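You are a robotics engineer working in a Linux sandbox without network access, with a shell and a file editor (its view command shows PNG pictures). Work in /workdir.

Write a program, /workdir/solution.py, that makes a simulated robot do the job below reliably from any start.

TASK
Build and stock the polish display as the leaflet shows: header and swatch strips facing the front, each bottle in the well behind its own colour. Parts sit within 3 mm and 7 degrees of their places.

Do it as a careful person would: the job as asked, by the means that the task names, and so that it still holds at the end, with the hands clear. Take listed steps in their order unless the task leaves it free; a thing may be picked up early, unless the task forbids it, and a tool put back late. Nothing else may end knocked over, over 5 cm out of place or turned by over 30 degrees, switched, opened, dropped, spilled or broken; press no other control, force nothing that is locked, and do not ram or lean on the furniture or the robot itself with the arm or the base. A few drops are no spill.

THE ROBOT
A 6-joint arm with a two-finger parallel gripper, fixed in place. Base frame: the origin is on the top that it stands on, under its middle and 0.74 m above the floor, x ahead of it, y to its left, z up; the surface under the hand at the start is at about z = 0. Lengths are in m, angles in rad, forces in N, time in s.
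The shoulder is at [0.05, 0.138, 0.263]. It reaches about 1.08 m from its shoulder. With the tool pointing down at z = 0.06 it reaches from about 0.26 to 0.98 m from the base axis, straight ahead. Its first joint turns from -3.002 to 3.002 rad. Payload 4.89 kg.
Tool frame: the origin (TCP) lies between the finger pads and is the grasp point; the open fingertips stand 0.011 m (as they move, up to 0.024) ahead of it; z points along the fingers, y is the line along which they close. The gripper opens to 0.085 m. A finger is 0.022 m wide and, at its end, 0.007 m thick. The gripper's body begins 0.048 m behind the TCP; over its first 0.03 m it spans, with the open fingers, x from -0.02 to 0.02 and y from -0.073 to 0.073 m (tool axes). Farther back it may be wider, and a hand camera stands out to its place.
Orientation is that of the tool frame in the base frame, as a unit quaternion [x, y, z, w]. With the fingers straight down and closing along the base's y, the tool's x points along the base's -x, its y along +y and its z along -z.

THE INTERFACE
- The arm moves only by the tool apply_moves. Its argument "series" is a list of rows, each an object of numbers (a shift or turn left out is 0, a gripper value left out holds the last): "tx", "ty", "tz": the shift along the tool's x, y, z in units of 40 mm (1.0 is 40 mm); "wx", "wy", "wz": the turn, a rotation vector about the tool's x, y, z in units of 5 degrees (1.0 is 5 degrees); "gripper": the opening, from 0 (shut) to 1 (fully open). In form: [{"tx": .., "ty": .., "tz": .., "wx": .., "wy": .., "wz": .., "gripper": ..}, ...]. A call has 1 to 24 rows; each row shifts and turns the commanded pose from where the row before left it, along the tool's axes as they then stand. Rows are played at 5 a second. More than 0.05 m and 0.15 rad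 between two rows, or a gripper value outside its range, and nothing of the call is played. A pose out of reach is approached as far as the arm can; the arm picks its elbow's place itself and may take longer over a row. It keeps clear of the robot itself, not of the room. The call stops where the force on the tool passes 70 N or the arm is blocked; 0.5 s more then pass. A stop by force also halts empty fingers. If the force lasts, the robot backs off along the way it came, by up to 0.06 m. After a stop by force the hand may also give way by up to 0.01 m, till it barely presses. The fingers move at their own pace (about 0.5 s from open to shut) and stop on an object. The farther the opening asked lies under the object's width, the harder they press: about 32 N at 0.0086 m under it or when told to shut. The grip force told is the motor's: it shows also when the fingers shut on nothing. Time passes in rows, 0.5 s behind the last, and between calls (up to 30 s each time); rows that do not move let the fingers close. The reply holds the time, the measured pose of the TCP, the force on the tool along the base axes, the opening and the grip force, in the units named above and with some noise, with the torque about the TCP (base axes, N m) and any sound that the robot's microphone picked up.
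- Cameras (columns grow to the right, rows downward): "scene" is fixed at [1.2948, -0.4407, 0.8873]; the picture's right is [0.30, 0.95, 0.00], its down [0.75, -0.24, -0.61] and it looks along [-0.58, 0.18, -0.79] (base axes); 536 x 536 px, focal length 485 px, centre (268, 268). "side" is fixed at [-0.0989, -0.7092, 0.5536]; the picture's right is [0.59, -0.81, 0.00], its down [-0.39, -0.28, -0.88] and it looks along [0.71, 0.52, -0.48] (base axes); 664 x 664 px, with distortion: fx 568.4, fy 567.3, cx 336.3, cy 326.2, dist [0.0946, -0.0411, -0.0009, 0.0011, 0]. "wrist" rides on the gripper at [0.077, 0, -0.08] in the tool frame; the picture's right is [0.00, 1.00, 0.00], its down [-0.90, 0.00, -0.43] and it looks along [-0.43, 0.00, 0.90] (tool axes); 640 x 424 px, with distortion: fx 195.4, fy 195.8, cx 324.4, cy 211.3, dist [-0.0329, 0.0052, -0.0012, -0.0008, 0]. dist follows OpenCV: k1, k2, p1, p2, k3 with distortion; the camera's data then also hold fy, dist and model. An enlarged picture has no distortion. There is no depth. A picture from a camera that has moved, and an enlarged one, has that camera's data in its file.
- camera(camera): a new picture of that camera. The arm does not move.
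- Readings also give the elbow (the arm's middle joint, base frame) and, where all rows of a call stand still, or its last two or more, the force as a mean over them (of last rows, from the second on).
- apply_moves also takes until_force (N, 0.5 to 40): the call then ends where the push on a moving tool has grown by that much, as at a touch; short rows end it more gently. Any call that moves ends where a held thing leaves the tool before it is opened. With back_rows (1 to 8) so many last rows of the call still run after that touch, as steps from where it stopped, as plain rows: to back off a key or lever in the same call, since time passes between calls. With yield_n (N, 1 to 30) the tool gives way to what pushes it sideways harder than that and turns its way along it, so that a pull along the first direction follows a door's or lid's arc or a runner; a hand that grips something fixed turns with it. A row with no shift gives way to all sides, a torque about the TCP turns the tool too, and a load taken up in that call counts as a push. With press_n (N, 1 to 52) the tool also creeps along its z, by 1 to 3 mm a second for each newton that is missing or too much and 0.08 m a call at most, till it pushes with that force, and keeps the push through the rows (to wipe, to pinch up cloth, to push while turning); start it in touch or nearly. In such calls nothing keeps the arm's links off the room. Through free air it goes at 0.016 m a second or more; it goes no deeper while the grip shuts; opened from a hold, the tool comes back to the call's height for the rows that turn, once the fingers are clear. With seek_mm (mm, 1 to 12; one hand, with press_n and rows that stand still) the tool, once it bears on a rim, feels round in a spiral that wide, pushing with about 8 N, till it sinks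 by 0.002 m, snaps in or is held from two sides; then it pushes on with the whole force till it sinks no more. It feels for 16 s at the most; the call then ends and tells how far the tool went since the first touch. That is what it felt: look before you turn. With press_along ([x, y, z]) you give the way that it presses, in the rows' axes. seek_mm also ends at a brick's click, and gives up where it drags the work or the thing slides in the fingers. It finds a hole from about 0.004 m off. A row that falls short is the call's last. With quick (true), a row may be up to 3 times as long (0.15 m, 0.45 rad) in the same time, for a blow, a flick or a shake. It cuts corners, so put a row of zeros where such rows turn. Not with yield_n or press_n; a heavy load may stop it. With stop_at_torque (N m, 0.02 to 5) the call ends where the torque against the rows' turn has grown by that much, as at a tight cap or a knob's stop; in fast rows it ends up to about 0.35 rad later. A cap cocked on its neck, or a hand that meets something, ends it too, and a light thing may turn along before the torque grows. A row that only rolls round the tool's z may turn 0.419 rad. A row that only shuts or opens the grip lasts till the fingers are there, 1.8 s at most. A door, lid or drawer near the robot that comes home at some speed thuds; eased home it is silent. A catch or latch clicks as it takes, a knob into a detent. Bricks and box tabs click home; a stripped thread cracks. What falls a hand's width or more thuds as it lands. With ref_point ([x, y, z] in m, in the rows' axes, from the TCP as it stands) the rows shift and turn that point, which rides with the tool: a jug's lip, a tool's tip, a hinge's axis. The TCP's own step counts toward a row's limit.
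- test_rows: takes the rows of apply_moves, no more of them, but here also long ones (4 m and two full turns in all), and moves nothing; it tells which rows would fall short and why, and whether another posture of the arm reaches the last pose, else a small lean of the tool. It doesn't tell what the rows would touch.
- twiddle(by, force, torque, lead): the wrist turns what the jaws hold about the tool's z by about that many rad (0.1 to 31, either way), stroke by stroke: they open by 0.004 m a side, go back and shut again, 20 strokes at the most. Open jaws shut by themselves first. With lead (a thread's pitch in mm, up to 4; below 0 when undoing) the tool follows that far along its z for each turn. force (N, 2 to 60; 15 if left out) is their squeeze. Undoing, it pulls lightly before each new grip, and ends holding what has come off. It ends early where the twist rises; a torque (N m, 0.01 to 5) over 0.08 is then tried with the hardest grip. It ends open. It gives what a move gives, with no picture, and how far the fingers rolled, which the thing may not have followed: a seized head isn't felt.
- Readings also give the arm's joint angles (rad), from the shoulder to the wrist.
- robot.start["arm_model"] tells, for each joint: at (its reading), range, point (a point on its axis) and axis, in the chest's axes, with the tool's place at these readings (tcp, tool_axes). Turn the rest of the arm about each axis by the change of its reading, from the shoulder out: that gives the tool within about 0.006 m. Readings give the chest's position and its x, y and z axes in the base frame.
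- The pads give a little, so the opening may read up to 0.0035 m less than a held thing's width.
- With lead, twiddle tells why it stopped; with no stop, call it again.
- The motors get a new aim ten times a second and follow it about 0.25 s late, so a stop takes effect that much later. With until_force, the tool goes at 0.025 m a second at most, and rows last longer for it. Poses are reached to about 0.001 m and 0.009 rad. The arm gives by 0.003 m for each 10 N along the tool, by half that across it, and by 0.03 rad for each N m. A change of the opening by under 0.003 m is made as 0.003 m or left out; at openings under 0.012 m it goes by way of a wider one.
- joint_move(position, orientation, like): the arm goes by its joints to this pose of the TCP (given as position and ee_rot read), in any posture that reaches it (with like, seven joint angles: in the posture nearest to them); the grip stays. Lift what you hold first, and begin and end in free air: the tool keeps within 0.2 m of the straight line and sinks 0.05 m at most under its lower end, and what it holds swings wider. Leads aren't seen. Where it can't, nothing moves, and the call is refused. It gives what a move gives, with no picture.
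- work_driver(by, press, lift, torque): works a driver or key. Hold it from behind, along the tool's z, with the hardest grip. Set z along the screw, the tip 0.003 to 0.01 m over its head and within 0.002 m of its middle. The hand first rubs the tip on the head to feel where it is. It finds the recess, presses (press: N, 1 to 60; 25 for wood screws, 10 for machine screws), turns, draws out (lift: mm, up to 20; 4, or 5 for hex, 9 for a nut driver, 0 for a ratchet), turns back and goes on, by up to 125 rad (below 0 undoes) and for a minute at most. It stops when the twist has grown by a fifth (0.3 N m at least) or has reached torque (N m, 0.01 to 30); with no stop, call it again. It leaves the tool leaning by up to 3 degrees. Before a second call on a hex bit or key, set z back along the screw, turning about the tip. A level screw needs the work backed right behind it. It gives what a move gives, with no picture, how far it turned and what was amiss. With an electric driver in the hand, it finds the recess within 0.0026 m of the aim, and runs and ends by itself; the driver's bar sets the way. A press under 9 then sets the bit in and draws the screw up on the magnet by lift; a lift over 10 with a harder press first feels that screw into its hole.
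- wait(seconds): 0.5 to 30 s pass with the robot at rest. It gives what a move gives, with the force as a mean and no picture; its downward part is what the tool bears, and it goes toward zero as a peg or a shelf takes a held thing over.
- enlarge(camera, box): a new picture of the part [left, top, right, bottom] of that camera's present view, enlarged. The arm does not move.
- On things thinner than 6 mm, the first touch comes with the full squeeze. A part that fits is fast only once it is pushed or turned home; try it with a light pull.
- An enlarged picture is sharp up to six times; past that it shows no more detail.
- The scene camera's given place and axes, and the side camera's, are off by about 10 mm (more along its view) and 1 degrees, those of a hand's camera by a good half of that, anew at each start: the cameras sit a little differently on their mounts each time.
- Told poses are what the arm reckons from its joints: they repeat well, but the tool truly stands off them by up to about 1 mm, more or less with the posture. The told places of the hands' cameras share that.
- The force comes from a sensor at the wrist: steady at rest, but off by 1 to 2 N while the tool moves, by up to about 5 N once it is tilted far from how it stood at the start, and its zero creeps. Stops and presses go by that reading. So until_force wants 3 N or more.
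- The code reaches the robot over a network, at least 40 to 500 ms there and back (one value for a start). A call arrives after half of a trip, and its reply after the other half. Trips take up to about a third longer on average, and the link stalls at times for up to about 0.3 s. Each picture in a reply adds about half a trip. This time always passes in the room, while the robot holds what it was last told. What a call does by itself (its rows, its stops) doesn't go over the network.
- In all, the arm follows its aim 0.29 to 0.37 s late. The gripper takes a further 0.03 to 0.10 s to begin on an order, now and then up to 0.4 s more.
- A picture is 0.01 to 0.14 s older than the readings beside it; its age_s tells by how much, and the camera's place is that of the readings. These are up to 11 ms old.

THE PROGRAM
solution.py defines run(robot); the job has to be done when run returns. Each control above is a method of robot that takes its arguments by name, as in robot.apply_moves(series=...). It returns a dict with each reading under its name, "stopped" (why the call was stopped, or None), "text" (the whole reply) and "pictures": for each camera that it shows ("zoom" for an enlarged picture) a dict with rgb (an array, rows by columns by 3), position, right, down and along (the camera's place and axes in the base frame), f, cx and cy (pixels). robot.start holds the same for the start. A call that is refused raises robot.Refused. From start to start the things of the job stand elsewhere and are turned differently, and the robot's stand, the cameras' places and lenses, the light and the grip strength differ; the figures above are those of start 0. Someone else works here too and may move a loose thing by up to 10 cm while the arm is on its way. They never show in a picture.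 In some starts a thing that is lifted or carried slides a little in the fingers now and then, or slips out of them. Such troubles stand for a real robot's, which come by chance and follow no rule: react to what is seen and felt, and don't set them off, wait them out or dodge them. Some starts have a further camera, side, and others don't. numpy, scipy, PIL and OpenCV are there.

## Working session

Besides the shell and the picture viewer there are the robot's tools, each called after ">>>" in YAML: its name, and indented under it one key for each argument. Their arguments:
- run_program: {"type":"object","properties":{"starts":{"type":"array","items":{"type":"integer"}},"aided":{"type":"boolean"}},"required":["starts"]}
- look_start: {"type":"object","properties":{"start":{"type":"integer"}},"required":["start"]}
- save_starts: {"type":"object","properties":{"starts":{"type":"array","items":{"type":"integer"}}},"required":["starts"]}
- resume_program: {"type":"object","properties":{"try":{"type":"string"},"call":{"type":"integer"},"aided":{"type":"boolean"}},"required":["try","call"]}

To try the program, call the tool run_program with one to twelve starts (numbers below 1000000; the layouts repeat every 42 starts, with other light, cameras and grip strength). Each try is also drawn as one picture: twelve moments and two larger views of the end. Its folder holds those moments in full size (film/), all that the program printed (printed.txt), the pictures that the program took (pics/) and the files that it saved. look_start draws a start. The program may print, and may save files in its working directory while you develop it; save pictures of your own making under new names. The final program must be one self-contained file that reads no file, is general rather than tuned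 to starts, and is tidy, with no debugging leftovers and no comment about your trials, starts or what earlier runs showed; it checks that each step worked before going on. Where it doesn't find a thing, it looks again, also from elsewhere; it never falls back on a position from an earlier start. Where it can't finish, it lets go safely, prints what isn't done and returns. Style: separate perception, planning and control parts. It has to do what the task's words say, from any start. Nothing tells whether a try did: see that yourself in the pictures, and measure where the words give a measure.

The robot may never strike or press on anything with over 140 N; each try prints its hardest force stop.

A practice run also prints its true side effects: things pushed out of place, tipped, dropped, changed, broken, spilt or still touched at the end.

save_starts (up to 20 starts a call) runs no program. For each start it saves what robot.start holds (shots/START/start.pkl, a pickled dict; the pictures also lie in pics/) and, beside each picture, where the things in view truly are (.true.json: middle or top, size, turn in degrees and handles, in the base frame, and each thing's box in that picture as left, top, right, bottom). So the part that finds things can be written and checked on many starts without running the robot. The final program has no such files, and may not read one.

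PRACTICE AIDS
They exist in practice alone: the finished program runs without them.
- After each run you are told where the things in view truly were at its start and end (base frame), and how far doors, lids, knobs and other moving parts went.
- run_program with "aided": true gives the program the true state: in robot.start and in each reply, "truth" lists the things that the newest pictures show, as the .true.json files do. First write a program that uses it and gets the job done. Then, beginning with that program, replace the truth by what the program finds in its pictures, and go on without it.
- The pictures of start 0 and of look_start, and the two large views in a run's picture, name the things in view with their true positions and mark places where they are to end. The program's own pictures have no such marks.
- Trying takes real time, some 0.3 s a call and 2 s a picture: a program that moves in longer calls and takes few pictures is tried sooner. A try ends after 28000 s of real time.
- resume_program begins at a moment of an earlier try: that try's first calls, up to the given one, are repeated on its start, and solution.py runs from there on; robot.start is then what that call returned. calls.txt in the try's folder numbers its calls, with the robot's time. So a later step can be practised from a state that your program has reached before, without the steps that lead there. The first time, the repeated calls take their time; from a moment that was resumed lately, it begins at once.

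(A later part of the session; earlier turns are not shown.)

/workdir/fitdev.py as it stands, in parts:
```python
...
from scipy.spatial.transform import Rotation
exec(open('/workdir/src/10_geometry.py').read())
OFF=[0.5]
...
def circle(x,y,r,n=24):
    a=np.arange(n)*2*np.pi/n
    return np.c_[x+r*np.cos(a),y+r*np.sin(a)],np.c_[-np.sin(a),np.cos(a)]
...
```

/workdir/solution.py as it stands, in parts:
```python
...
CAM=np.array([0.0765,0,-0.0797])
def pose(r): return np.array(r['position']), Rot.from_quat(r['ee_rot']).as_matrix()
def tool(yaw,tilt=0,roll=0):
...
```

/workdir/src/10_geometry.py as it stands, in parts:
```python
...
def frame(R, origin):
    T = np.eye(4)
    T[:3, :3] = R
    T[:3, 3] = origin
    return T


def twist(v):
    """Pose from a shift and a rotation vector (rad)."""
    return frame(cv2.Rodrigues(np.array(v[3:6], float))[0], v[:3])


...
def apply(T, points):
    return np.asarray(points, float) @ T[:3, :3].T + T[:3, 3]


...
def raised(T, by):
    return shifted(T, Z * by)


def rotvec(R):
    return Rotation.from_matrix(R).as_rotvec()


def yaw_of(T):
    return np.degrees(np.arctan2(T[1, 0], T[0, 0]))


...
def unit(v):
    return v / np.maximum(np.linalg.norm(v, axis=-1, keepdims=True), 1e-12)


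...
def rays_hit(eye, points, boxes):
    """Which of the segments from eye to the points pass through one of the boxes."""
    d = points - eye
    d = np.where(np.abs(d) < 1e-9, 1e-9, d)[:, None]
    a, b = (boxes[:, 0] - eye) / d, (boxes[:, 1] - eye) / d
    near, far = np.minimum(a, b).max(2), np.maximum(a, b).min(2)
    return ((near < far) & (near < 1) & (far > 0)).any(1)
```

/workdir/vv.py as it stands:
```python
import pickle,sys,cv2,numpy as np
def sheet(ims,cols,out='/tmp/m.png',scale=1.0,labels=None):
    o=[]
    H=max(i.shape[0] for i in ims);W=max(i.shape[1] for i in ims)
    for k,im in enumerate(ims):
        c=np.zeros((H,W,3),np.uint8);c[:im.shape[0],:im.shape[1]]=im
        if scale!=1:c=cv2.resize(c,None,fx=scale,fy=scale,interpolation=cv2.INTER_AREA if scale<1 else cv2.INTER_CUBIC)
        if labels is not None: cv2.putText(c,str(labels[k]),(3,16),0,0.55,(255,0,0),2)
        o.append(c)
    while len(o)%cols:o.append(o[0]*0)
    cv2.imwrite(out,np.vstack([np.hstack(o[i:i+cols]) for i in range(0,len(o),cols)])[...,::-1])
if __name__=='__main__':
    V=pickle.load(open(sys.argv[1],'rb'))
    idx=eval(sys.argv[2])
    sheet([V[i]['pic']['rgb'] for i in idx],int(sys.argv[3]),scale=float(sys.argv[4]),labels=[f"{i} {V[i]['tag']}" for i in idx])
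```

```bash
cd /workdir; cat > src/00_head.py <<'E'
"""Builds and stocks the nail polish display.

Perception finds the parts by laying edge models over the camera pictures,
planning chooses grasps and routes, control moves the arm, and the job at the
end ties these together and checks each step.
"""
from itertools import product

import cv2
import numpy as np
from scipy.optimize import linear_sum_assignment
from scipy.spatial.transform import Rotation

E
cat > src/20_shapes.py <<'E'

# ----------------------------------------------------------------------------
# Models of the parts, written in mm. A part's origin is the middle of its foot
# and its front faces -y. An edge sample is a row of: point, tangent, the
# normals of the two faces that meet there, and whether their crease shows.
# ----------------------------------------------------------------------------
def outline(points, step=5.0, trim=1.5):
    """Points and outward normals along an anticlockwise polygon."""
    samples = []
    for a, b in zip(np.array(points, float), np.roll(points, -1, 0)):
        length, along = np.linalg.norm(b - a), unit(b - a)
        end = min(trim, 0.35 * length)
        for s in np.linspace(end, length - end, max(3, round(length / step))):
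            samples.append([*(a + s * along), along[1], -along[0]])
    return np.array(samples)


def oblong(x, y, width, depth, **spacing):
    return outline([(x + i * width / 2, y + j * depth / 2)
                    for i, j in ((-1, -1), (1, -1), (1, 1), (-1, 1))], **spacing)


def ring(x, y, radius, count=20):
    angle = np.arange(count) * 2 * np.pi / count
    return np.c_[x + radius * np.cos(angle), y + radius * np.sin(angle), np.cos(angle), np.sin(angle)]


def sweep(path, profile, creases):
    """Edges left by drawing a profile of (offset, height) points along a path."""
    profile, out = np.array(profile, float), np.c_[path[:, 2:], np.zeros(len(path))]
    normals = [-d[1] * out + d[0] * Z for d in unit(np.diff(profile, axis=0))]
    return np.vstack([
        np.c_[(np.c_[path[:, :2], np.full(len(path), height)] + offset * out) / 1000,
              np.cross(Z, out), a, b, np.full(len(path), crease)]
        for (offset, height), a, b, crease in zip(profile[1:-1], normals, normals[1:], creases)])


def slab(path, low, high, bevel, crease=0):
    profile = [(-9, high), (-bevel, high), (0, high - bevel), (0, low + bevel), (-bevel, low), (-9, low)]
    return sweep(path, profile, (crease, 0, 0, crease))


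def hollow(path, top, chamfer=1.8):
    profile = [(-9, top), (-chamfer, top), (0, top - chamfer), (0, top - 9)]
    return sweep(path * [1, 1, -1, -1], profile, (1, 1))


def moved_edges(T, edges):
    turned = [edges[:, k:k + 3] @ T[:3, :3].T for k in (3, 6, 9)]
    return np.hstack([apply(T, edges[:, :3]), *turned, edges[:, 12:]])


def plate(points, thickness, bevel, step=4.0):
    """Edges of an upright plate whose face is a polygon in x and z."""
    edges = [slab(outline(points, step), -thickness / 2, thickness / 2, bevel, crease=1)]
    points = np.array(points, float)
    for before, at, after in zip(np.roll(points, 1, 0), points, np.roll(points, -1, 0)):
        a, b = unit(at - before), unit(after - at)
        if a[0] * b[1] - a[1] * b[0] > 0.9:
            x, y = (at + (b - a) * bevel / 2) / 1000
            edges += [[[x, y, s * thickness / 1000, *Z, a[1], -a[0], 0, b[1], -b[0], 0, 1]]
                      for s in (-0.24, -0.08, 0.08, 0.24)]
    return moved_edges(pose(roll=90), np.vstack(edges))


def flanks(low, high, count, facets=20):
    """Edges down the side of a round thing, between two (radius, height) points."""
    slope, edges = unit(np.subtract(high, low)), []
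    for angle, s in product(np.arange(facets) * 2 * np.pi / facets, np.linspace(0, 1, count)):
        out = [np.array([np.cos(a), np.sin(a), 0]) for a in angle + np.array([0, -1, 1]) * np.pi / facets]
        radius, height = np.add(low, s * np.subtract(high, low)) / 1000
        edges.append([*(radius * out[0] + height * Z), *(slope[0] * out[0] + slope[1] * Z),
                      *(slope[1] * out[1] - slope[0] * Z), *(slope[1] * out[2] - slope[0] * Z), 0])
    return np.array(edges)


class Shape:
    """Edges to look for and boxes that stand for the solid."""

    def __init__(self, edges, boxes):
        self.edges, self.boxes = np.vstack(edges), np.array(boxes)
        self.bounds = np.array([self.boxes[:, 0].min(0), self.boxes[:, 1].max(0)])
        inset = np.minimum(0.0025, (self.boxes[:, 1] - self.boxes[:, 0]) / 4)
        self.cores = self.boxes + np.stack([inset, -inset], 1)


WELLS_X = (-72, -24, 24, 72)
SIDES_X = (-112, 112)

BASE = Shape(
    [slab(oblong(0, 0, 256, 200, trim=9), 0, 20, 1.0, crease=1), hollow(oblong(0, -85, 181, 4.85), 20),
     *(hollow(oblong(x, 28, 9.3, 131), 20) for x in SIDES_X),
     *(hollow(ring(x, -59, 14.7), 20) for x in WELLS_X)],
    [box((-128, 128), (-100, 100), (0, 20))])

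TIER = Shape(
    [slab(oblong(0, 0, 246, 53, trim=5), 0, 14, 0.8), hollow(oblong(0, -19, 181, 4.8), 14),
     *(hollow(oblong(x, 0, 9.6, 25.2), 14) for x in SIDES_X),
     *(hollow(ring(x, 7, 14.7), 14) for x in WELLS_X)],
    [box((-123, 123), (-26.5, 26.5), (0, 14))])

SIDE = Shape(
    [plate([(-65, 0), (65, 0), (65, 114), (58.4, 114), (58.4, 94), (53.6, 94), (53.6, 114), (47, 114),
            (47, 84), (30, 84), (30, 96), (6, 96), (6, 84), (-10, 84), (-10, 49.2), (-26, 49.2),
            (-26, 61.2), (-50, 61.2), (-50, 49.2), (-65, 49.2)], 8, 0.6)],
    [box(x, (-4, 4), (0, top)) for x, top in (((-65, 65), 49.2), ((-50, -26), 61.2), ((-10, 65), 84),
                                               ((6, 30), 96), ((47, 65), 114))])

HEADER = Shape(
    [plate([(-107, 0), (107, 0), (107, 14), (125, 14), (125, 108), (123.1, 115), (118, 120.1), (111, 122),
            (-111, 122), (-118, 120.1), (-123.1, 115), (-125, 108), (-125, 14), (-107, 14)], 4, 0.5)],
    [box((-107, 107), (-2, 2), (0, 122)), box((-125, 125), (-2, 2), (14, 118))])

STRIP = Shape([plate([(-90, 0), (90, 0), (90, 25), (-90, 25)], 4, 0.5)], [box((-90, 90), (-2, 2), (0, 25))])

BOTTLE = Shape(
    [sweep(ring(0, 0, 0), [(0, 76), (6.7, 76), (7.6, 75), (8.5, 41), (0, 41)], (0, 0, 1)),
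     sweep(ring(0, 0, 0), [(8, 40.5), (11.5, 36.5), (13.5, 30), (13.5, 1), (0, 1)], (0, 0, 0)),
     flanks((8.45, 44), (7.65, 73), 9), flanks((13.5, 6), (13.5, 28), 6)],
    [box((-13.5, 13.5), (-13.5, 13.5), (0, 38)), box((-8.5, 8.5), (-8.5, 8.5), (38, 76))])


def finger_tip(gap):
    """How far the fingertips stand ahead of the TCP at this opening."""
    return np.sqrt(0.05715 ** 2 - max(0.0, gap / 2 - 0.0054) ** 2) - 0.0324


def hand_boxes(gap):
    """The gripper in the tool frame; the last box is its camera."""
    tip, pad = finger_tip(gap) * 1000, gap * 500
    fingers = [box((-11, 11), sorted((s * pad, s * (pad + thick))), (tip - back, tip - front))
               for s in (-1, 1) for front, back, thick in ((0, 7, 7.5), (7, 38, 14))]
    links = [box((-20, 20), (-half, half), (tip - back, tip - front))
             for front, back, half in ((38, 60, min(pad + 32, 73)), (60, 75, min(pad + 44, 73)), (75, 115, 73))]
    return np.array([*fingers, *links, box((-38, 38), (-44, 44), (-240, -63)),
                     box((-56, -38), (-20, 20), (-132, -84)), box((38, 105), (-16, 16), (-124, -76))])
E
cat > src/30_vision.py <<'E'

# ----------------------------------------------------------------------------
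# Perception: pictures, and fitting a model to their edges
# ----------------------------------------------------------------------------
def picture_pose(picture):
    U, _, V = np.linalg.svd(np.array([picture[k] for k in ("right", "down", "along")], float).T)
    return frame(U @ V, picture["position"])


class Camera:
    """A camera's lens, and how far its true place lies from the told one."""

    def __init__(self, name, picture):
        self.name, self.told = name, picture_pose(picture)
        self.f, self.centre = picture["f"], np.array([picture["cx"], picture["cy"]])
        self.size = np.array(picture["rgb"].shape[1::-1])
        self.radial = list(picture.get("dist", (0, 0)))[:2]
        self.error = np.eye(4)

    def window(self, told, points):
        """The part of the whole picture that holds the points, or None."""
        q = apply(inv(told @ self.error), points)
        q = np.clip(q[:, :2] / np.maximum(q[:, 2:], 0.01), -2, 2)
        r2 = (q ** 2).sum(1, keepdims=True)
        uv = q * (1 + self.radial[0] * r2 + self.radial[1] * r2 ** 2) * self.f + self.centre
        low, high = np.clip(uv.min(0), 0, self.size), np.clip(uv.max(0), 0, self.size)
        if (high - low).min() < 4:
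            return None
        half = np.maximum((high - low) / 2, self.size / 12)
        middle = np.clip((low + high) / 2, half, self.size - half)
        return [int(v) for v in (*(middle - half), *(middle + half))]


class View:
    """An undistorted picture, with the solids that were in its way as (pose, boxes)."""

    def __init__(self, camera, picture, blockers=()):
        self.camera, self.told, self.blockers = camera, picture_pose(picture), list(blockers)
        self.f, self.centre = picture["f"], np.array([picture["cx"], picture["cy"]]) - 0.5
        self.rgb = picture["rgb"]
        self.size = np.array(self.rgb.shape[1::-1])
        self.image = cv2.GaussianBlur(self.rgb.astype(np.float32) / 255, (0, 0), 0.7)

    @property
    def pose(self):
        return self.told @ self.camera.error

    def project(self, points):
        q = apply(inv(self.pose), points)
        return q[..., :2] / np.maximum(q[..., 2:], 1e-3) * self.f + self.centre

    def shows(self, points, blockers=()):
        """Which points lie in the picture with nothing in front of them."""
        uv = self.project(points)
        free = ((uv > 4) & (uv < self.size - 5)).all(1)
        for T, boxes in (*self.blockers, *blockers):
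            back = inv(T)
            free[free] = ~rays_hit(apply(back, self.pose[:3, 3]), apply(back, points[free]), boxes)
        return free

    def sample(self, uv):
        uv = uv.astype(np.float32)
        return cv2.remap(self.image, uv[..., 0], uv[..., 1], cv2.INTER_LINEAR, borderMode=cv2.BORDER_REPLICATE)

    def steps_across(self, uv, normal, reach):
        """Offsets (px) and strengths (0 to 1) of the clearest steps of colour along each normal."""
        stride = max(0.5, reach / 24)
        s = np.arange(-reach - 2 * stride, reach + 2.01 * stride, stride)
        line = uv[:, None] + s[None, :, None] * normal[:, None]
        along = normal[:, None, ::-1] * [1, -1]
        colours = np.mean([self.sample(line + k * along) for k in (-2, -1, 0, 1, 2)], 0)
        slope = np.linalg.norm(colours[:, 2:] - colours[:, :-2], axis=2) / (4 * stride) ** 0.5
        slope /= np.sqrt(colours[:, 1:-1].mean(2) + 0.05) * 2 ** 0.5
        left, middle, right = slope[:, :-2], slope[:, 1:-1], slope[:, 2:]
        peak = middle * ((middle >= left) & (middle > right))
        offset = s[2:-2] + stride * np.clip(0.5 * (left - right) / np.minimum(left - 2 * middle + right, -1e-9), -1, 1)
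        best = np.argsort(-peak, 1)[:, :4]
        peak = np.maximum(np.take_along_axis(peak, best, 1) - 0.012, 0)
        return np.take_along_axis(offset, best, 1), peak / (peak + 0.02)


def edges_facing(eye, edges):
    """Which edges show from the eye, as an outline or as a crease."""
    sight = unit(eye - edges[:, :3])
    a, b = (sight * edges[:, 6:9]).sum(-1), (sight * edges[:, 9:12]).sum(-1)
    return (np.maximum(a, b) > 0) & ((np.minimum(a, b) <= 0) | (edges[:, 12] > 0))


def edges_in_view(view, shape, T, blockers):
    edges = shape.edges[edges_facing(apply(inv(T), view.pose[:3, 3]), shape.edges)]
    return edges[view.shows(apply(T, edges[:, :3]), [(T, shape.cores), *blockers])]


def edge_matches(view, edges, T, reach):
    """For each edge: how it moves with part and camera, where steps lie across it, a pixel's size."""
    to_camera = inv(view.pose) @ T
    points, tangents = apply(to_camera, edges[:, :3]), edges[:, 3:6] @ to_camera[:3, :3].T
    across = unit(np.cross(points, tangents))
    pixel = points[:, 2] / view.f * np.linalg.norm(across[:, :2], axis=1)
    offsets, strengths = view.steps_across(view.project(apply(T, edges[:, :3])), unit(across[:, :2]),
                                           max(2.0, reach / np.median(pixel)))
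    in_part = across @ to_camera[:3, :3]
    motion = np.c_[in_part, np.cross(edges[:, :3], in_part), -across, -np.cross(points, across)]
    return motion, offsets * pixel[:, None], strengths, pixel


def spread(shift, turn):
    """Doubt about a pose along and about its own axes, from mm and degrees."""
    return np.r_[np.broadcast_to(shift, 3) / 1000, np.radians(np.broadcast_to(turn, 3))]


def as_twist(T):
    return np.r_[T[:3, 3], rotvec(T[:3, :3])]


def fit(views, shape, guess, doubt, blockers=(), reaches=(0.003, 0.0015, 0.001), camera_doubt=None):
    """The pose near the guess that lays the shape on the pictures' edges, and the share of edges met.

    With camera_doubt the error of the views' camera is adjusted as well.
    """
    T, camera, support = guess, views[0].camera, 0.0
    stiffness = np.r_[doubt, np.full(6, 1e-7) if camera_doubt is None else camera_doubt] ** -2.0
    for reach in reaches:
        seen = [(view, edges_in_view(view, shape, T, blockers)) for view in views]
        matches = [edge_matches(view, edges, T, reach) for view, edges in seen if len(edges)]
        if sum(len(m[0]) for m in matches) < 12:
            return guess, 0.0
        motion, offsets, strengths, pixel = (np.concatenate(column) for column in zip(*matches))
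        noise = np.hypot(0.0003, 0.6 * pixel)[:, None]
        drift = np.r_[as_twist(inv(guess) @ T), as_twist(camera.error) * (camera_doubt is not None)]
        step = np.zeros(12)
        for blur in reach * np.array([0.5, 0.4, 0.3, 0.2, 0.12, 0.06, 0, 0]):
            miss = offsets - (motion @ step)[:, None]
            near = strengths * np.exp(-0.5 * miss ** 2 / (noise ** 2 + blur ** 2))
            weight = near / (near.sum(1, keepdims=True) + 0.2) / (3 * noise) ** 2
            step = np.linalg.solve(motion.T @ (motion * weight.sum(1, keepdims=True)) + np.diag(stiffness),
                                   motion.T @ (weight * offsets).sum(1) - stiffness * drift)
        T, support = T @ twist(step[:6]), near.max(1).mean()
        if camera_doubt is not None:
            camera.error = camera.error @ twist(step[6:])
    return T, support
E
cat > build.py <<'E'
import glob,sys
def source(dev=(),upto='99'):
    fs=[f for f in sorted(glob.glob('/workdir/src/*.py')) if f.split('/')[-1][:2]<=upto]
    return '\n'.join(open(f).read() for f in fs+list(dev))
if __name__=='__main__':
    open('/workdir/solution.py','w').write(source(sys.argv[1:]))
E
cat > dev.py <<'E'
import pickle,time,json,glob,os,sys
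sys.path.insert(0,'/workdir')
from build import source
exec(compile(source(),'/tmp/all.py','exec'));open('/tmp/all.py','w').write(source())
from vv import sheet
np.set_printoptions(precision=2,suppress=True,linewidth=170)
def overlay(view,items,scale=1.5,gamma=0.8,blockers=()):
    im=cv2.resize((255*(view.rgb/255.)**gamma).astype(np.uint8),None,fx=scale,fy=scale,interpolation=cv2.INTER_CUBIC)
    for shape,T in items:
        E=edges_in_view(view,shape,T,blockers)
        for p in view.project(apply(T,E[:,:3])):cv2.circle(im,tuple(((p+.5)*scale*16-8).astype(int).tolist()),12,(0,255,0),-1,cv2.LINE_AA,4)
    return im
def ps(T):
    e=Rotation.from_matrix(T[:3,:3]).as_euler('ZYX',degrees=True)
    return '(%.1f %.1f %.1f | %.2f %.2f %.2f)'%(*(T[:3,3]*1000),*e)
def stpose(st):return frame(Rotation.from_quat(st['ee_rot']).as_matrix(),st['position'])
E
cat > /tmp/t1.py <<'E'
exec(open('/workdir/dev.py').read())
V=pickle.load(open('runs/007_start0/views.pkl','rb'));s=pickle.load(open('shots/0/start.pkl','rb'))
print({k:(v if k!='rgb' else 0) for k,v in s['pictures']['wrist'].items()})
cam=Camera('wrist',s['pictures']['wrist'])
def vs(*tags):return [View(cam,v['pic'],[(stpose(v['st']),hand_boxes(v['st']['finger_gap'])[:-1])]) for v in V if v['tag'] in tags]
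b=vs('base','baseq');t=time.time()
T,su=fit(b,BASE,pose((.625,-.099,0),8),spread(20,(.2,.2,5)),reaches=(.012,.008,.005,.003,.0015,.001,.001),camera_doubt=spread(8,1))
print(ps(T),su,as_twist(cam.error)*[1e3,1e3,1e3,57.3,57.3,57.3],time.time()-t,len(b))
for v in b:
    U,su=fit([v],BASE,T@pose((.002,-.001,0),.5),spread((5,5,.05),(.02,.02,3)));print(ps(inv(T)@U),round(su,2))
ims=[overlay(b[-1],[(BASE,T)])]
for tags,shape,G in[(('tier','tierq'),TIER,pose((.972,-.244,.016),4)),(('side','header'),SIDE,pose((.914,-.127,.004),4)),(('side','header'),SIDE,pose((1.017,-.174,.004),4)),(('side','header'),HEADER,pose((.96,-.071,.004),4)),(('strips',),STRIP,pose((.633,-.254,.004),-1)),(('bottle','bottles'),BOTTLE,pose((.374,-.276,.004),0))]:
    w=vs(*tags);T,su=fit(w,shape,G,spread(5,2));print(tags,ps(T),round(su,2))
    r=[fit([v],shape,T@pose((.0012,-.001,0),.3),spread((5,5,.05),(.02,.02,3))) for v in w]
    print('  ',' '.join('%.1f,%.1f,%.1f/%.2f'%(*((inv(T)@U)[:2,3]*1000),yaw_of(inv(T)@U),su) for U,su in r if su>0))
    k=max(range(len(w)),key=lambda i:w[i].f*(r[i][1]>.2)/np.linalg.norm(w[i].pose[:3,3]-T[:3,3]))
    ims.append(overlay(w[k],[(shape,T)]))
sheet([ims[i] for i in(0,1,2,6)],2)
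E
python /tmp/t1.py
```

```text
{'position': array([0.5 , 0.17, 0.4 ]), 'right': array([ 0.,  1., -0.]), 'down': array([0.9 , 0.  , 0.43]), 'along': array([ 0.43, -0.  , -0.9 ]), 'f': 195.4, 'cx': 324.4, 'cy': 211.3, 'fy': 195.8, 'dist': array([-0.03,  0.01, -0.  , -0.  ,  0.  ]), 'model': 'radial', 'age_s': 0.015, 'rgb': 0}
(625.6 -98.7 -0.7 | 7.42 0.12 0.06) 0.5349191065459569 [-1.54 -4.57 -3.74  0.23 -0.65  0.28] 0.9041237831115723 26
(-0.1 -0.1 -0.0 | 0.01 0.00 0.00) 0.52
(-0.0 -0.2 0.0 | -0.02 0.00 0.00) 0.5
(0.0 -0.3 -0.0 | -0.02 0.00 0.00) 0.48
(-0.1 0.1 0.0 | 0.17 0.00 0.00) 0.45
(0.1 -0.3 0.0 | 0.07 0.00 0.00) 0.53
(-0.1 0.1 0.0 | 0.02 -0.00 0.00) 0.56
(0.3 0.1 -0.0 | -0.09 0.01 0.00) 0.52
(0.1 0.0 -0.0 | -0.01 0.00 -0.00) 0.56
(0.1 0.0 -0.0 | -0.02 0.00 0.00) 0.48
(0.2 0.0 0.0 | -0.11 -0.00 -0.00) 0.45
(0.0 0.1 0.0 | -0.04 0.00 0.00) 0.56
(0.2 0.0 -0.0 | 0.02 0.00 -0.00) 0.63
(0.1 -0.1 -0.0 | 0.01 -0.00 -0.00) 0.59
(0.1 0.1 -0.0 | -0.01 -0.00 -0.00) 0.58
(0.2 -0.0 -0.0 | -0.09 -0.00 0.00) 0.54
(0.1 -0.1 -0.0 | 0.03 0.00 0.00) 0.54
(0.1 -0.1 -0.0 | 0.04 -0.00 -0.00) 0.55
(0.1 0.3 -0.0 | -0.05 0.00 -0.00) 0.56
(-0.4 -0.1 0.0 | -0.03 -0.00 -0.00) 0.57
(0.1 0.0 0.0 | 0.03 0.00 -0.00) 0.54
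(0.1 0.1 0.0 | -0.03 0.00 0.00) 0.49
(0.2 0.2 -0.0 | -0.13 0.00 0.00) 0.47
(0.0 -0.0 -0.0 | -0.05 -0.00 -0.00) 0.55
(-0.0 -0.1 -0.0 | 0.08 0.00 0.00) 0.53
(0.1 0.1 0.0 | -0.01 -0.00 0.00) 0.57
(-0.1 0.0 0.0 | 0.10 0.00 0.00) 0.52
('tier', 'tierq') (972.0 -243.7 15.3 | 3.60 0.29 -0.65) 0.62
   -0.1,-0.1,0.0/0.63 0.2,-0.1,-0.1/0.67 -0.3,-0.1,0.0/0.66 -0.1,-0.2,0.0/0.63 0.0,-0.1,0.0/0.66 -0.2,-0.0,-0.0/0.68 0.1,-0.0,-0.0/0.66 0.2,-0.0,-0.1/0.72 -0.1,0.0,0.0/0.68 0.2,-0.0,0.0/0.67 0.1,0.0,-0.0/0.69 0.3,0.1,-0.0/0.66 0.2,0.3,0.1/0.64 0.2,0.1,0.1/0.69 -0.2,0.0,-0.1/0.58 -0.3,0.0,-0.1/0.57
('side', 'header') (913.9 -127.1 3.7 | 3.50 0.05 -0.01) 0.6
   -0.8,-0.0,0.1/0.77 -0.9,0.0,0.0/0.68 -0.6,-0.0,0.1/0.75 0.0,-0.1,0.1/0.58 0.1,0.0,-0.1/0.64 -0.0,-0.2,0.0/0.61 0.1,-0.1,-0.1/0.58 0.1,-0.0,-0.2/0.60 0.1,0.1,-0.1/0.64 -0.1,0.1,-0.0/0.58 -0.1,0.2,-0.2/0.60 -0.0,0.3,-0.1/0.64
('side', 'header') (1016.9 -173.4 3.4 | 3.59 -0.25 0.22) 0.51
   -0.5,0.1,0.2/0.66 -0.6,0.1,0.1/0.63 -0.7,0.1,0.1/0.63 0.2,0.5,0.7/0.40 0.1,-0.0,0.0/0.50 0.0,-0.1,0.0/0.47 0.2,-0.1,-0.3/0.48 0.1,-0.0,-0.1/0.49 0.1,0.1,-0.1/0.59 0.2,0.1,-0.1/0.54 -0.0,0.2,-0.1/0.48 0.1,0.3,-0.1/0.56
('side', 'header') (960.5 -70.4 3.4 | 3.48 0.14 0.29) 0.52
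   -1.7,-0.1,-0.0/0.67 0.0,-0.1,-0.0/0.70 -1.1,-0.1,-0.1/0.67 0.1,-0.1,-0.1/0.48 -0.4,-0.0,-0.0/0.58 -0.0,-0.1,0.1/0.53 0.1,-0.8,-0.6/0.41 -1.7,-1.5,-0.2/0.32 0.2,0.0,-0.0/0.52 -0.1,3.3,1.9/0.43 -1.6,-2.0,0.2/0.33 0.0,0.3,0.0/0.58
('strips',) (632.8 -253.6 4.2 | -1.50 0.02 -0.67) 0.76
   -0.2,0.1,-0.0/0.82 0.1,0.0,-0.0/0.78 0.0,-0.1,-0.0/0.71
('bottle', 'bottles') (373.8 -275.1 3.2 | -0.10 -0.06 0.13) 0.63
   0.2,0.1,0.3/0.74 -0.1,0.1,0.3/0.62 0.4,0.4,0.3/0.66 0.1,-0.1,0.3/0.59 -0.2,0.1,0.3/0.74 -0.3,0.2,0.3/0.68 -0.1,-0.3,0.3/0.68 0.0,-0.2,0.3/0.63
```

View /tmp/m.png

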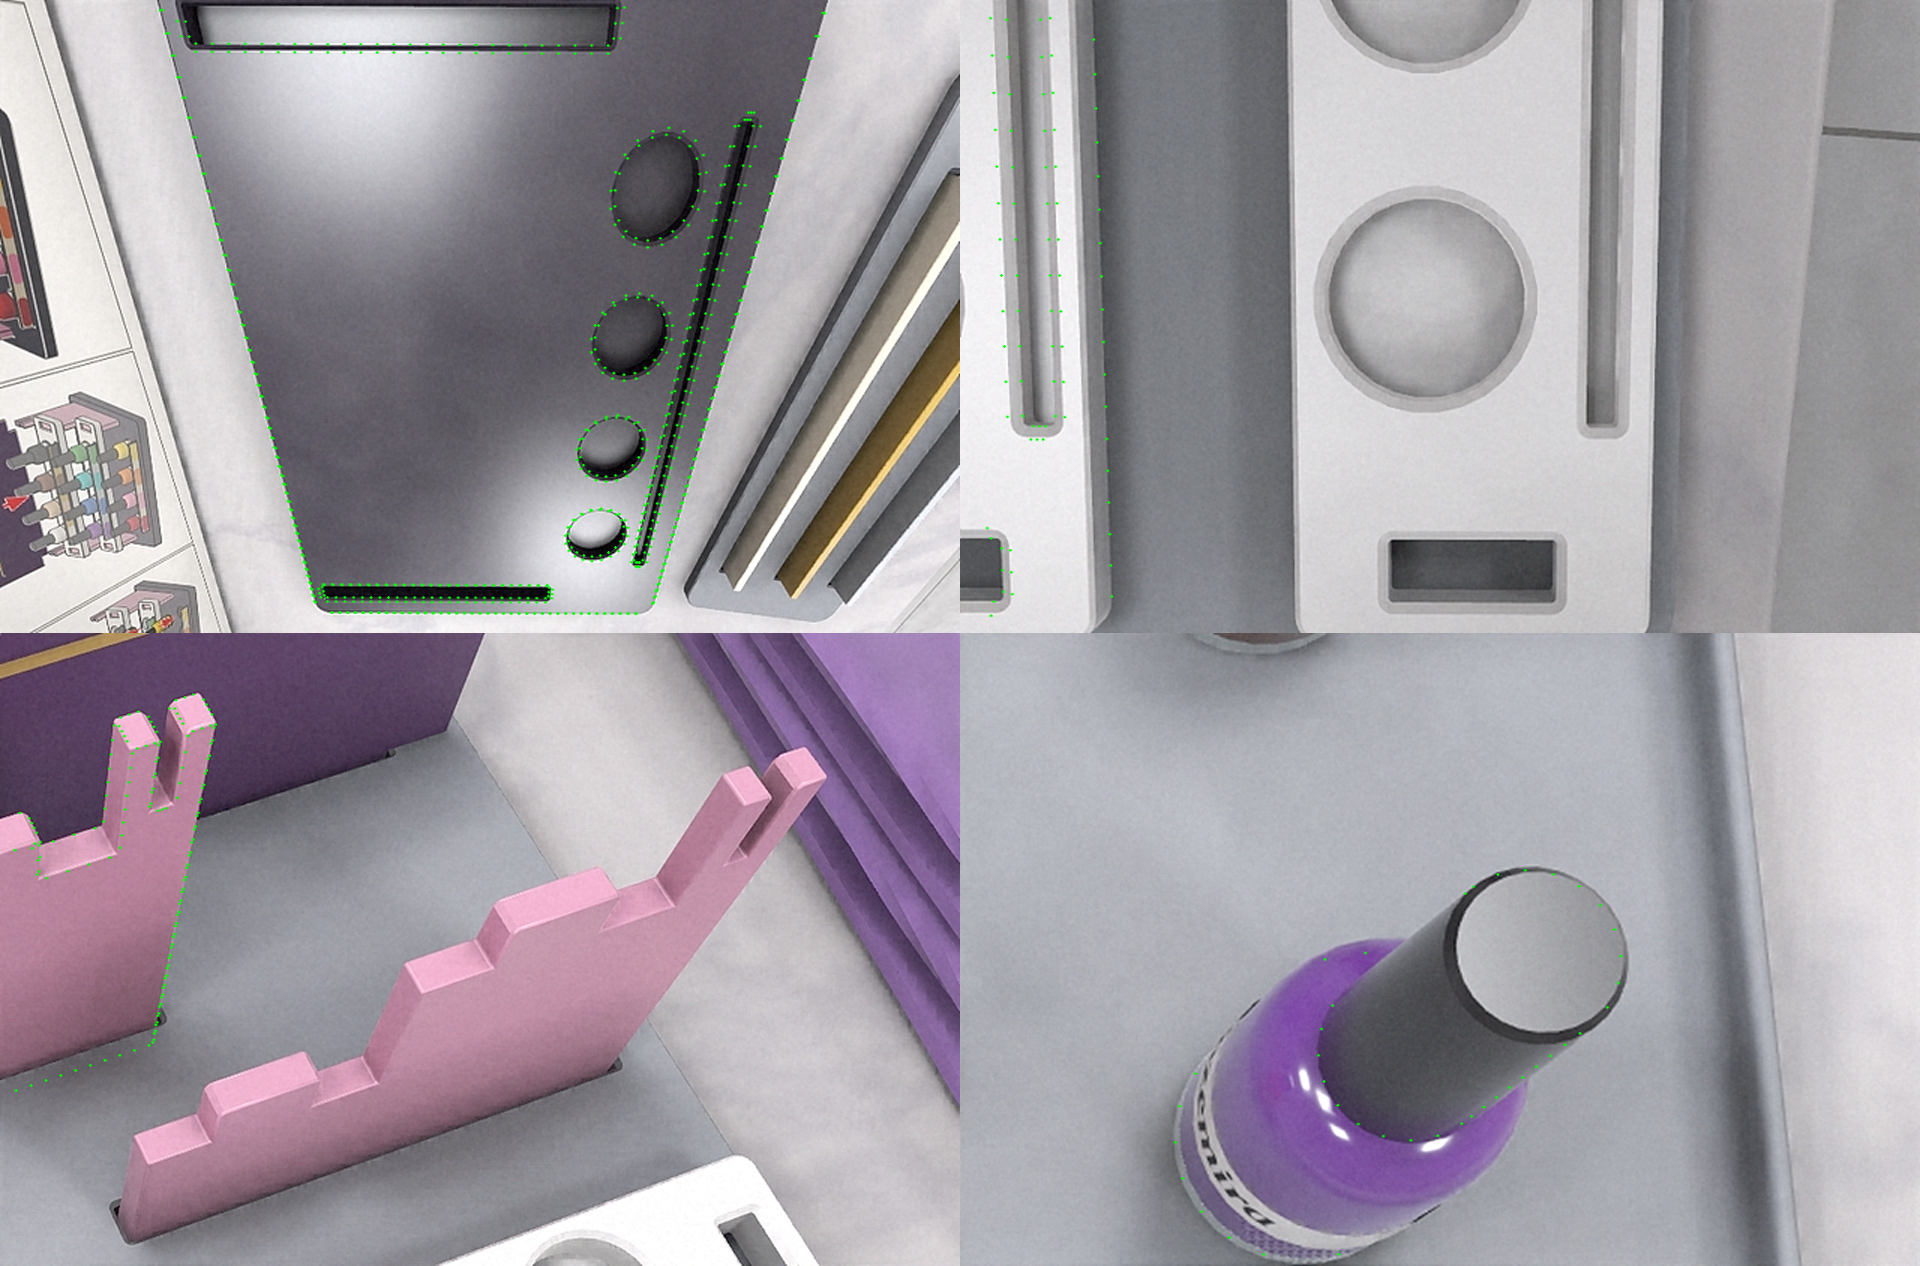

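```bash
cd /workdir; cat > src/50_plan.py <<'E'

# ----------------------------------------------------------------------------
# Planning: reach, clearance and routes
# ----------------------------------------------------------------------------
SHOULDER = np.array([0.06, 0.0, 0.263])
UPPER_ARM, FOREARM, WRIST_OFFSET, WRIST_LINK, HAND_LENGTH = 0.425, 0.392, 0.134, 0.1, 0.242
JOINT_RANGES = np.radians([(-165, 165), (-90, 108), (17, 158), (-60, 265), (25, 155), (-172, 172)])


def tool_pose(xyz, heading, tilt=0.0, roll=0.0):
    """Fingers down with the camera on the side of the heading; tilt swings the fingers that way."""
    return pose(xyz, heading, -tilt, 180) @ pose(roll=roll)


def posture(T):
    """Joint angles and the wrist's two joint centres for a tool pose, or None if it is out of reach."""
    outer = T[:3, 3] - HAND_LENGTH * T[:3, 2]
    x, y, _ = outer - SHOULDER
    if np.hypot(x, y) < 0.26:
        return None
    q1 = np.arctan2(y, x) - np.arcsin(WRIST_OFFSET / np.hypot(x, y))
    ahead, left = np.array([np.cos(q1), np.sin(q1), 0]), np.array([-np.sin(q1), np.cos(q1), 0])
    link = unit(np.cross(T[:3, 2], left))
    inner = outer - WRIST_LINK * link
    out, up = (inner - SHOULDER) @ ahead, inner[2] - SHOULDER[2]
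    q3 = np.arccos(np.clip((out ** 2 + up ** 2 - UPPER_ARM ** 2 - FOREARM ** 2) / (2 * UPPER_ARM * FOREARM), -1, 1))
    q2 = np.arctan2(out, up) - np.arctan2(FOREARM * np.sin(q3), UPPER_ARM + FOREARM * np.cos(q3))
    q = np.array([q1, q2, q3, q2 + q3 + np.arctan2(link[2], link @ ahead), np.arccos(T[:3, 2] @ left),
                  np.arctan2(link @ T[:3, 1], -link @ T[:3, 0])])
    return q if ((JOINT_RANGES[:, 0] < q) & (q < JOINT_RANGES[:, 1])).all() else None
E
cat > src/60_arm.py <<'E'

# ----------------------------------------------------------------------------
# Control: the arm and the gripper
# ----------------------------------------------------------------------------
class Arm:
    """Follows lists of tool poses and keeps the latest readings."""

    def __init__(self, robot):
        self.robot = robot
        self.read(robot.start)
        self.aim = self.pose

    def read(self, reply):
        self.reply = reply
        self.pose = frame(Rotation.from_quat(reply["ee_rot"]).as_matrix(), reply["position"])
        self.gap, self.force = reply["finger_gap"], np.array(reply["ft_force"])

    def rows(self, poses):
        series = []
        for before, after in zip([self.aim, *poses], poses):
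            step = as_twist(inv(before) @ after) / np.repeat([0.04, np.radians(5)], 3)
            series.append(dict(zip(("tx", "ty", "tz", "wx", "wy", "wz"), step.tolist())))
        return series
E
cat > /tmp/probe.py <<'E'
def run(robot):
    arm=Arm(robot)
    print(robot.test_rows(series=arm.rows([tool_pose((0.4,-0.1,0.2),-100),tool_pose((0.212,-0.064,0.085),-90)]))['text'])
    for p in [(0.212,-0.064),(0.177,-0.136),(0.106,-0.242),(0.25,-0.12),(0.3,-0.1)]:
      for z in (0.08,0.2):
        for head in (-23,-80,-135,157,90):
          o=[]
          for tilt in (-45,-35,-25,-15,0,15,25,35,45):
            T=tool_pose((*p,z),head,tilt)
            w=T[:3,3]-0.242*T[:3,2]-SHOULDER
            if np.hypot(*w[:2])<0.17 or np.hypot(*w[:2])>0.33: continue
            via=[tool_pose((0.45,-0.1,0.25),-150 if head in(-23,-80,-135) else 160),tool_pose((0.45,-0.1,0.25),head,tilt),T]
            t=robot.test_rows(series=arm.rows(via))['text']
            o.append('%d(%.3f):%s'%(tilt,np.hypot(*w[:2]),'X' if 'would fall short' in t else 'ok'))
          print(p,z,head,*o)
    print(t)
E
python build.py /tmp/probe.py
```

```text
(no output)
```

>>> run_program:
  starts: [0]

```text
start 0: the program ran to its end; ended at 48 s after 259 calls; force stops 0; side effects: none; picture: runs/011_start0/film.png
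truly, at the start (base frame, m): display base middle [0.625, -0.099, 0.01], turned 8.0 degrees; stepped side middle [0.914, -0.127, 0.061], turned 4.0 degrees; display tier middle [0.977, -0.327, 0.023], turned 4.0 degrees; stepped side middle [1.017, -0.174, 0.061], turned 4.0 degrees; display tier middle [0.972, -0.244, 0.023], turned 4.0 degrees; header panel middle [0.96, -0.071, 0.065], turned 4.0 degrees; red lacquer bottle middle [0.212, -0.064, 0.042], turned 1.0 degrees; pink lacquer bottle middle [0.362, -0.079, 0.042], turned 131.0 degrees; orange lacquer bottle middle [0.296, -0.278, 0.042], turned 1.0 degrees; yellow lacquer bottle middle [0.216, -0.208, 0.042], turned 1.0 degrees; cream swatch strip middle [0.633, -0.254, 0.017], turned -1.0 degrees; purple lacquer bottle middle [0.374, -0.276, 0.042], turned 1.0 degrees; blue lacquer bottle middle [0.294, -0.206, 0.042], turned 1.0 degrees; teal lacquer bottle middle [0.214, -0.136, 0.042], turned 1.0 degrees; green lacquer bottle middle [0.292, -0.134, 0.042], turned 1.0 degrees; silver swatch strip middle [0.631, -0.322, 0.017], turned -1.0 degrees
truly, at the end (base frame, m): display base middle [0.625, -0.099, 0.01], turned 8.0 degrees; stepped side middle [0.914, -0.127, 0.061], turned 4.0 degrees; display tier middle [0.977, -0.327, 0.023], turned 4.0 degrees; stepped side middle [1.017, -0.174, 0.061], turned 4.0 degrees; display tier middle [0.972, -0.244, 0.023], turned 4.0 degrees; header panel middle [0.96, -0.071, 0.065], turned 4.0 degrees; red lacquer bottle middle [0.212, -0.064, 0.042], turned 1.0 degrees; pink lacquer bottle middle [0.362, -0.079, 0.042], turned 131.0 degrees; orange lacquer bottle middle [0.296, -0.278, 0.042], turned 1.0 degrees; yellow lacquer bottle middle [0.216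, -0.208, 0.042], turned 1.0 degrees; cream swatch strip middle [0.633, -0.254, 0.017], turned -1.0 degrees; purple lacquer bottle middle [0.374, -0.276, 0.042], turned 1.0 degrees; blue lacquer bottle middle [0.294, -0.206, 0.042], turned 1.0 degrees; teal lacquer bottle middle [0.214, -0.136, 0.042], turned 1.0 degrees; green lacquer bottle middle [0.292, -0.134, 0.042], turned 1.0 degrees; silver swatch strip middle [0.631, -0.322, 0.017], turned -1.0 degrees
5(0.204):X 45(0.206):X
(0.106, -0.242) 0.08 157 -45(0.208):X -35(0.205):X -25(0.208):X -15(0.218):X 0(0.246):X 15(0.286):X 25(0.315):X
(0.106, -0.242) 0.08 90 -15(0.185):X 0(0.246):X 15(0.308):X
(0.106, -0.242) 0.2 -23 -25(0.315):X -15(0.286):X 0(0.246):X 15(0.218):X 25(0.208):X 35(0.205):X 45(0.208):X
(0.106, -0.242) 0.2 -80 -15(0.309):X 0(0.246):X 15(0.184):X
(0.106, -0.242) 0.2 -135 -25(0.315):X -15(0.286):X 0(0.246):ok 15(0.217):ok 25(0.207):X 35(0.204):X 45(0.206):X
(0.106, -0.242) 0.2 157 -45(0.208):X -35(0.205):X -25(0.208):X -15(0.218):X 0(0.246):ok 15(0.286):ok 25(0.315):ok
(0.106, -0.242) 0.2 90 -15(0.185):X 0(0.246):ok 15(0.308):ok
(0.25, -0.12) 0.08 -23 -25(0.326):X -15(0.287):X 0(0.225):X
(0.25, -0.12) 0.08 -80 -25(0.303):ok -15(0.271):ok 0(0.225):X 15(0.188):X 25(0.173):X
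(0.25, -0.12) 0.08 -135 -45(0.251):X -35(0.237):X -25(0.225):X -15(0.220):X 0(0.225):X 15(0.246):X 25(0.267):X 35(0.289):ok 45(0.311):ok
(0.25, -0.12) 0.08 157 0(0.225):X 15(0.287):ok 25(0.326):ok
(0.25, -0.12) 0.08 90 -45(0.197):X -35(0.191):X -25(0.191):X -15(0.198):X 0(0.225):X 15(0.264):X 25(0.292):ok 35(0.321):ok
(0.25, -0.12) 0.2 -23 -25(0.326):X -15(0.287):X 0(0.225):X
(0.25, -0.12) 0.2 -80 -25(0.303):ok -15(0.271):ok 0(0.225):ok 15(0.188):X 25(0.173):X
(0.25, -0.12) 0.2 -135 -45(0.251):X -35(0.237):X -25(0.225):X -15(0.220):X 0(0.225):ok 15(0.246):ok 25(0.267):ok 35(0.289):ok 45(0.311):ok
(0.25, -0.12) 0.2 157 0(0.225):ok 15(0.287):ok 25(0.326):ok
(0.25, -0.12) 0.2 90 -45(0.197):X -35(0.191):X -25(0.191):X -15(0.198):ok 0(0.225):ok 15(0.264):ok 25(0.292):ok 35(0.321):ok
(0.3, -0.1) 0.08 -23 -15(0.323):X 0(0.260):X 15(0.197):X
(0.3, -0.1) 0.08 -80 -25(0.327):ok -15(0.298):ok 0(0.260):X 15(0.232):X 25(0.222):X 35(0.219):X 45(0.221):X
(0.3, -0.1) 0.08 -135 -45(0.251):X -35(0.244):X -25(0.240):X -15(0.243):X 0(0.260):X 15(0.290):ok 25(0.314):ok
(0.3, -0.1) 0.08 157 -15(0.197):X 0(0.260):X 15(0.323):ok
(0.3, -0.1) 0.08 90 -45(0.250):X -35(0.243):X -25(0.240):X -15(0.243):X 0(0.260):X 15(0.290):ok 25(0.314):ok
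(0.3, -0.1) 0.2 -23 -15(0.323):X 0(0.260):X 15(0.197):X
(0.3, -0.1) 0.2 -80 -25(0.327):ok -15(0.298):ok 0(0.260):ok 15(0.232):ok 25(0.222):X 35(0.219):X 45(0.221):X
(0.3, -0.1) 0.2 -135 -45(0.251):X -35(0.244):X -25(0.240):ok -15(0.243):ok 0(0.260):ok 15(0.290):ok 25(0.314):ok
(0.3, -0.1) 0.2 157 -15(0.197):ok 0(0.260):ok 15(0.323):ok
(0.3, -0.1) 0.2 90 -45(0.250):X -35(0.243):ok -25(0.240):ok -15(0.243):ok 0(0.260):ok 15(0.290):ok 25(0.314):ok
every row is in reach
```

```bash
cd /workdir; head -c 1500 runs/011_start0/printed.txt; python - <<'E'
import re
rows=[]
for l in open('/workdir/runs/011_start0/printed.txt'):
    m=re.match(r'\((.*?)\) (\S+) (\S+) (.*)',l)
    if m and m[3]!='-23':
        for t,r,k in re.findall(r'(-?\d+)\(([\d.]+)\):(\w+)',m[4]): rows.append((float(m[2]),float(r),int(t),k,m[1],m[3]))
for z in(0.08,0.2):
    print(z,'max X',sorted([r[1:] for r in rows if r[0]==z and r[3]=='X'])[-8:])
    print(z,'min ok',sorted([r[1:] for r in rows if r[0]==z and r[3]=='ok'])[:6])
E
```

```text
would fall short: row 2 (row 2: the arm would meet the robot's body; short by 0.094 m and 0.07 rad; no clear posture reaches the last pose from here; it does with the tool turned by [0.0, 0.262, 0.0] rad about the base axes)
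(0.212, -0.064) 0.08 -23 -35(0.304):X -25(0.267):X -15(0.228):X
(0.212, -0.064) 0.08 -80 -45(0.295):X -35(0.267):X -25(0.237):X -15(0.206):X
(0.212, -0.064) 0.08 -135 -45(0.188):X -35(0.171):X 15(0.197):X 25(0.224):X 35(0.252):X 45(0.279):ok
(0.212, -0.064) 0.08 157 15(0.228):X 25(0.267):ok 35(0.304):ok
(0.212, -0.064) 0.08 90 -45(0.186):X 15(0.198):X 25(0.225):X 35(0.253):X 45(0.280):X
(0.212, -0.064) 0.2 -23 -35(0.304):X -25(0.267):X -15(0.228):X
(0.212, -0.064) 0.2 -80 -45(0.295):X -35(0.267):X -25(0.237):X -15(0.206):X
(0.212, -0.064) 0.2 -135 -45(0.188):X -35(0.171):X 15(0.197):X 25(0.224):ok 35(0.252):ok 45(0.279):ok
(0.212, -0.064) 0.2 157 15(0.228):ok 25(0.267):ok 35(0.304):ok
(0.212, -0.064) 0.2 90 -45(0.186):X 15(0.198):X 25(0.225):X 35(0.253):X 45(0.280):X
(0.177, -0.136) 0.08 -23 -35(0.310):X -25(0.275):X -15(0.237):X 0(0.179):X
(0.177, -0.136) 0.08 -80 -35(0.307):X -25(0.272):X -15(0.235):X 0(0.179):X
(0.177, -0.136) 0.08 -135 -45(0.257):X -35(0.235):X -25(0.213):X -15(0.194):X 0(0.179):X 15(0.186):X 25(0.200):X 35(0.218):X 45(0.238):X
(0.177, -0.136) 0.08 157 0(0.179):X 15(0.237):X 25(0.275):X 35(0.310):X
(0.177, -0.136) 0.08 90 0(0.179):X 15(0.231):X 25(0.265):X 35(0.299):X 45(0.329):X
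(0.177, -0.136) 0.2 -23 -35(0.310):X -25(0.275):X -15(00.08 max X [(0.299, 35, 'X', '0.177, -0.136', '90'), (0.307, -35, 'X', '0.177, -0.136', '-80'), (0.308, 15, 'X', '0.106, -0.242', '90'), (0.309, -15, 'X', '0.106, -0.242', '-80'), (0.31, 35, 'X', '0.177, -0.136', '157'), (0.315, -25, 'X', '0.106, -0.242', '-135'), (0.315, 25, 'X', '0.106, -0.242', '157'), (0.329, 45, 'X', '0.177, -0.136', '90')]
0.08 min ok [(0.267, 25, 'ok', '0.212, -0.064', '157'), (0.271, -15, 'ok', '0.25, -0.12', '-80'), (0.279, 45, 'ok', '0.212, -0.064', '-135'), (0.287, 15, 'ok', '0.25, -0.12', '157'), (0.289, 35, 'ok', '0.25, -0.12', '-135'), (0.29, 15, 'ok', '0.3, -0.1', '-135')]
0.2 max X [(0.267, -35, 'X', '0.212, -0.064', '-80'), (0.272, -25, 'X', '0.177, -0.136', '-80'), (0.28, 45, 'X', '0.212, -0.064', '90'), (0.286, -15, 'X', '0.106, -0.242', '-135'), (0.295, -45, 'X', '0.212, -0.064', '-80'), (0.307, -35, 'X', '0.177, -0.136', '-80'), (0.309, -15, 'X', '0.106, -0.242', '-80'), (0.315, -25, 'X', '0.106, -0.242', '-135')]
0.2 min ok [(0.186, 15, 'ok', '0.177, -0.136', '-135'), (0.197, -15, 'ok', '0.3, -0.1', '157'), (0.198, -15, 'ok', '0.25, -0.12', '90'), (0.217, 15, 'ok', '0.106, -0.242', '-135'), (0.224, 25, 'ok', '0.212, -0.064', '-135'), (0.225, 0, 'ok', '0.25, -0.12', '-135')]
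```

```bash
cd /workdir; cat > /tmp/probe.py <<'E'
import re
def run(robot):
    arm=Arm(robot)
    out=open('map.txt','w')
    def test(T,head,tilt):
        via=[tool_pose((0.45,-0.1,0.25),-150),tool_pose((0.45,-0.1,0.25),head,tilt),raised(T,0.12),T]
        return robot.test_rows(series=arm.rows(via))['text']
    for p in [(0.212,-0.064),(0.177,-0.136),(0.214,-0.136),(0.106,-0.242),(0.17,-0.238),(0.25,-0.12),(0.3,-0.1)]:
        h0=np.degrees(np.arctan2(-p[1],0.06-p[0]))
        for dh,tilt in((0,0),(0,20),(0,35),(0,50),(-45,35),(45,35),(180,-35)):
            T=tool_pose((*p,0.08),h0+dh,tilt)
            print(p,int(h0+dh),tilt,test(T,h0+dh,tilt).replace('would fall short: ','')[:150],file=out)
    out.close()
E
python build.py /tmp/probe.py
```

```text
(no output)
```

>>> run_program:
  starts: [11]

```text
start 11: the program ran to its end; ended at 5 s after 49 calls; force stops 0; side effects: none; picture: runs/012_start11/film.png
truly, at the start (base frame, m): display base middle [0.612, -0.155, 0.01], turned -2.0 degrees; stepped side middle [0.845, -0.164, 0.061], turned 4.0 degrees; display tier middle [0.909, -0.363, 0.023], turned 4.0 degrees; stepped side middle [0.949, -0.21, 0.061], turned 4.0 degrees; display tier middle [0.903, -0.28, 0.023], turned 4.0 degrees; header panel middle [0.891, -0.107, 0.065], turned 4.0 degrees; red lacquer bottle middle [0.177, -0.136, 0.042], turned -4.0 degrees; pink lacquer bottle middle [0.317, -0.161, 0.042], turned 119.0 degrees; orange lacquer bottle middle [0.239, -0.357, 0.042], turned -4.0 degrees; yellow lacquer bottle middle [0.166, -0.279, 0.042], turned -4.0 degrees; cream swatch strip middle [0.599, -0.303, 0.017], turned 6.0 degrees; purple lacquer bottle middle [0.316, -0.363, 0.042], turned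 -4.0 degrees; blue lacquer bottle middle [0.244, -0.285, 0.042], turned -4.0 degrees; teal lacquer bottle middle [0.172, -0.208, 0.042], turned -4.0 degrees; green lacquer bottle middle [0.249, -0.213, 0.042], turned -4.0 degrees; silver swatch strip middle [0.606, -0.37, 0.017], turned 6.0 degrees
truly, at the end (base frame, m): display base middle [0.612, -0.155, 0.01], turned -2.0 degrees; stepped side middle [0.845, -0.164, 0.061], turned 4.0 degrees; display tier middle [0.909, -0.363, 0.023], turned 4.0 degrees; stepped side middle [0.949, -0.21, 0.061], turned 4.0 degrees; display tier middle [0.903, -0.28, 0.023], turned 4.0 degrees; header panel middle [0.891, -0.107, 0.065], turned 4.0 degrees; red lacquer bottle middle [0.177, -0.136, 0.042], turned -4.0 degrees; pink lacquer bottle middle [0.317, -0.161, 0.042], turned 119.0 degrees; orange lacquer bottle middle [0.239, -0.357, 0.042], turned -4.0 degrees; yellow lacquer bottle middle [0.166, -0.279, 0.042], turned -4.0 degrees; cream swatch strip middle [0.599, -0.303, 0.017], turned 6.0 degrees; purple lacquer bottle middle [0.316, -0.363, 0.042], turned -4.0 degrees; blue lacquer bottle middle [0.244, -0.285, 0.042], turned -4.0 degrees; teal lacquer bottle middle [0.172, -0.208, 0.042], turned -4.0 degrees; green lacquer bottle middle [0.249, -0.213, 0.042], turned -4.0 degrees; silver swatch strip middle [0.606, -0.37, 0.017], turned 6.0 degrees
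```

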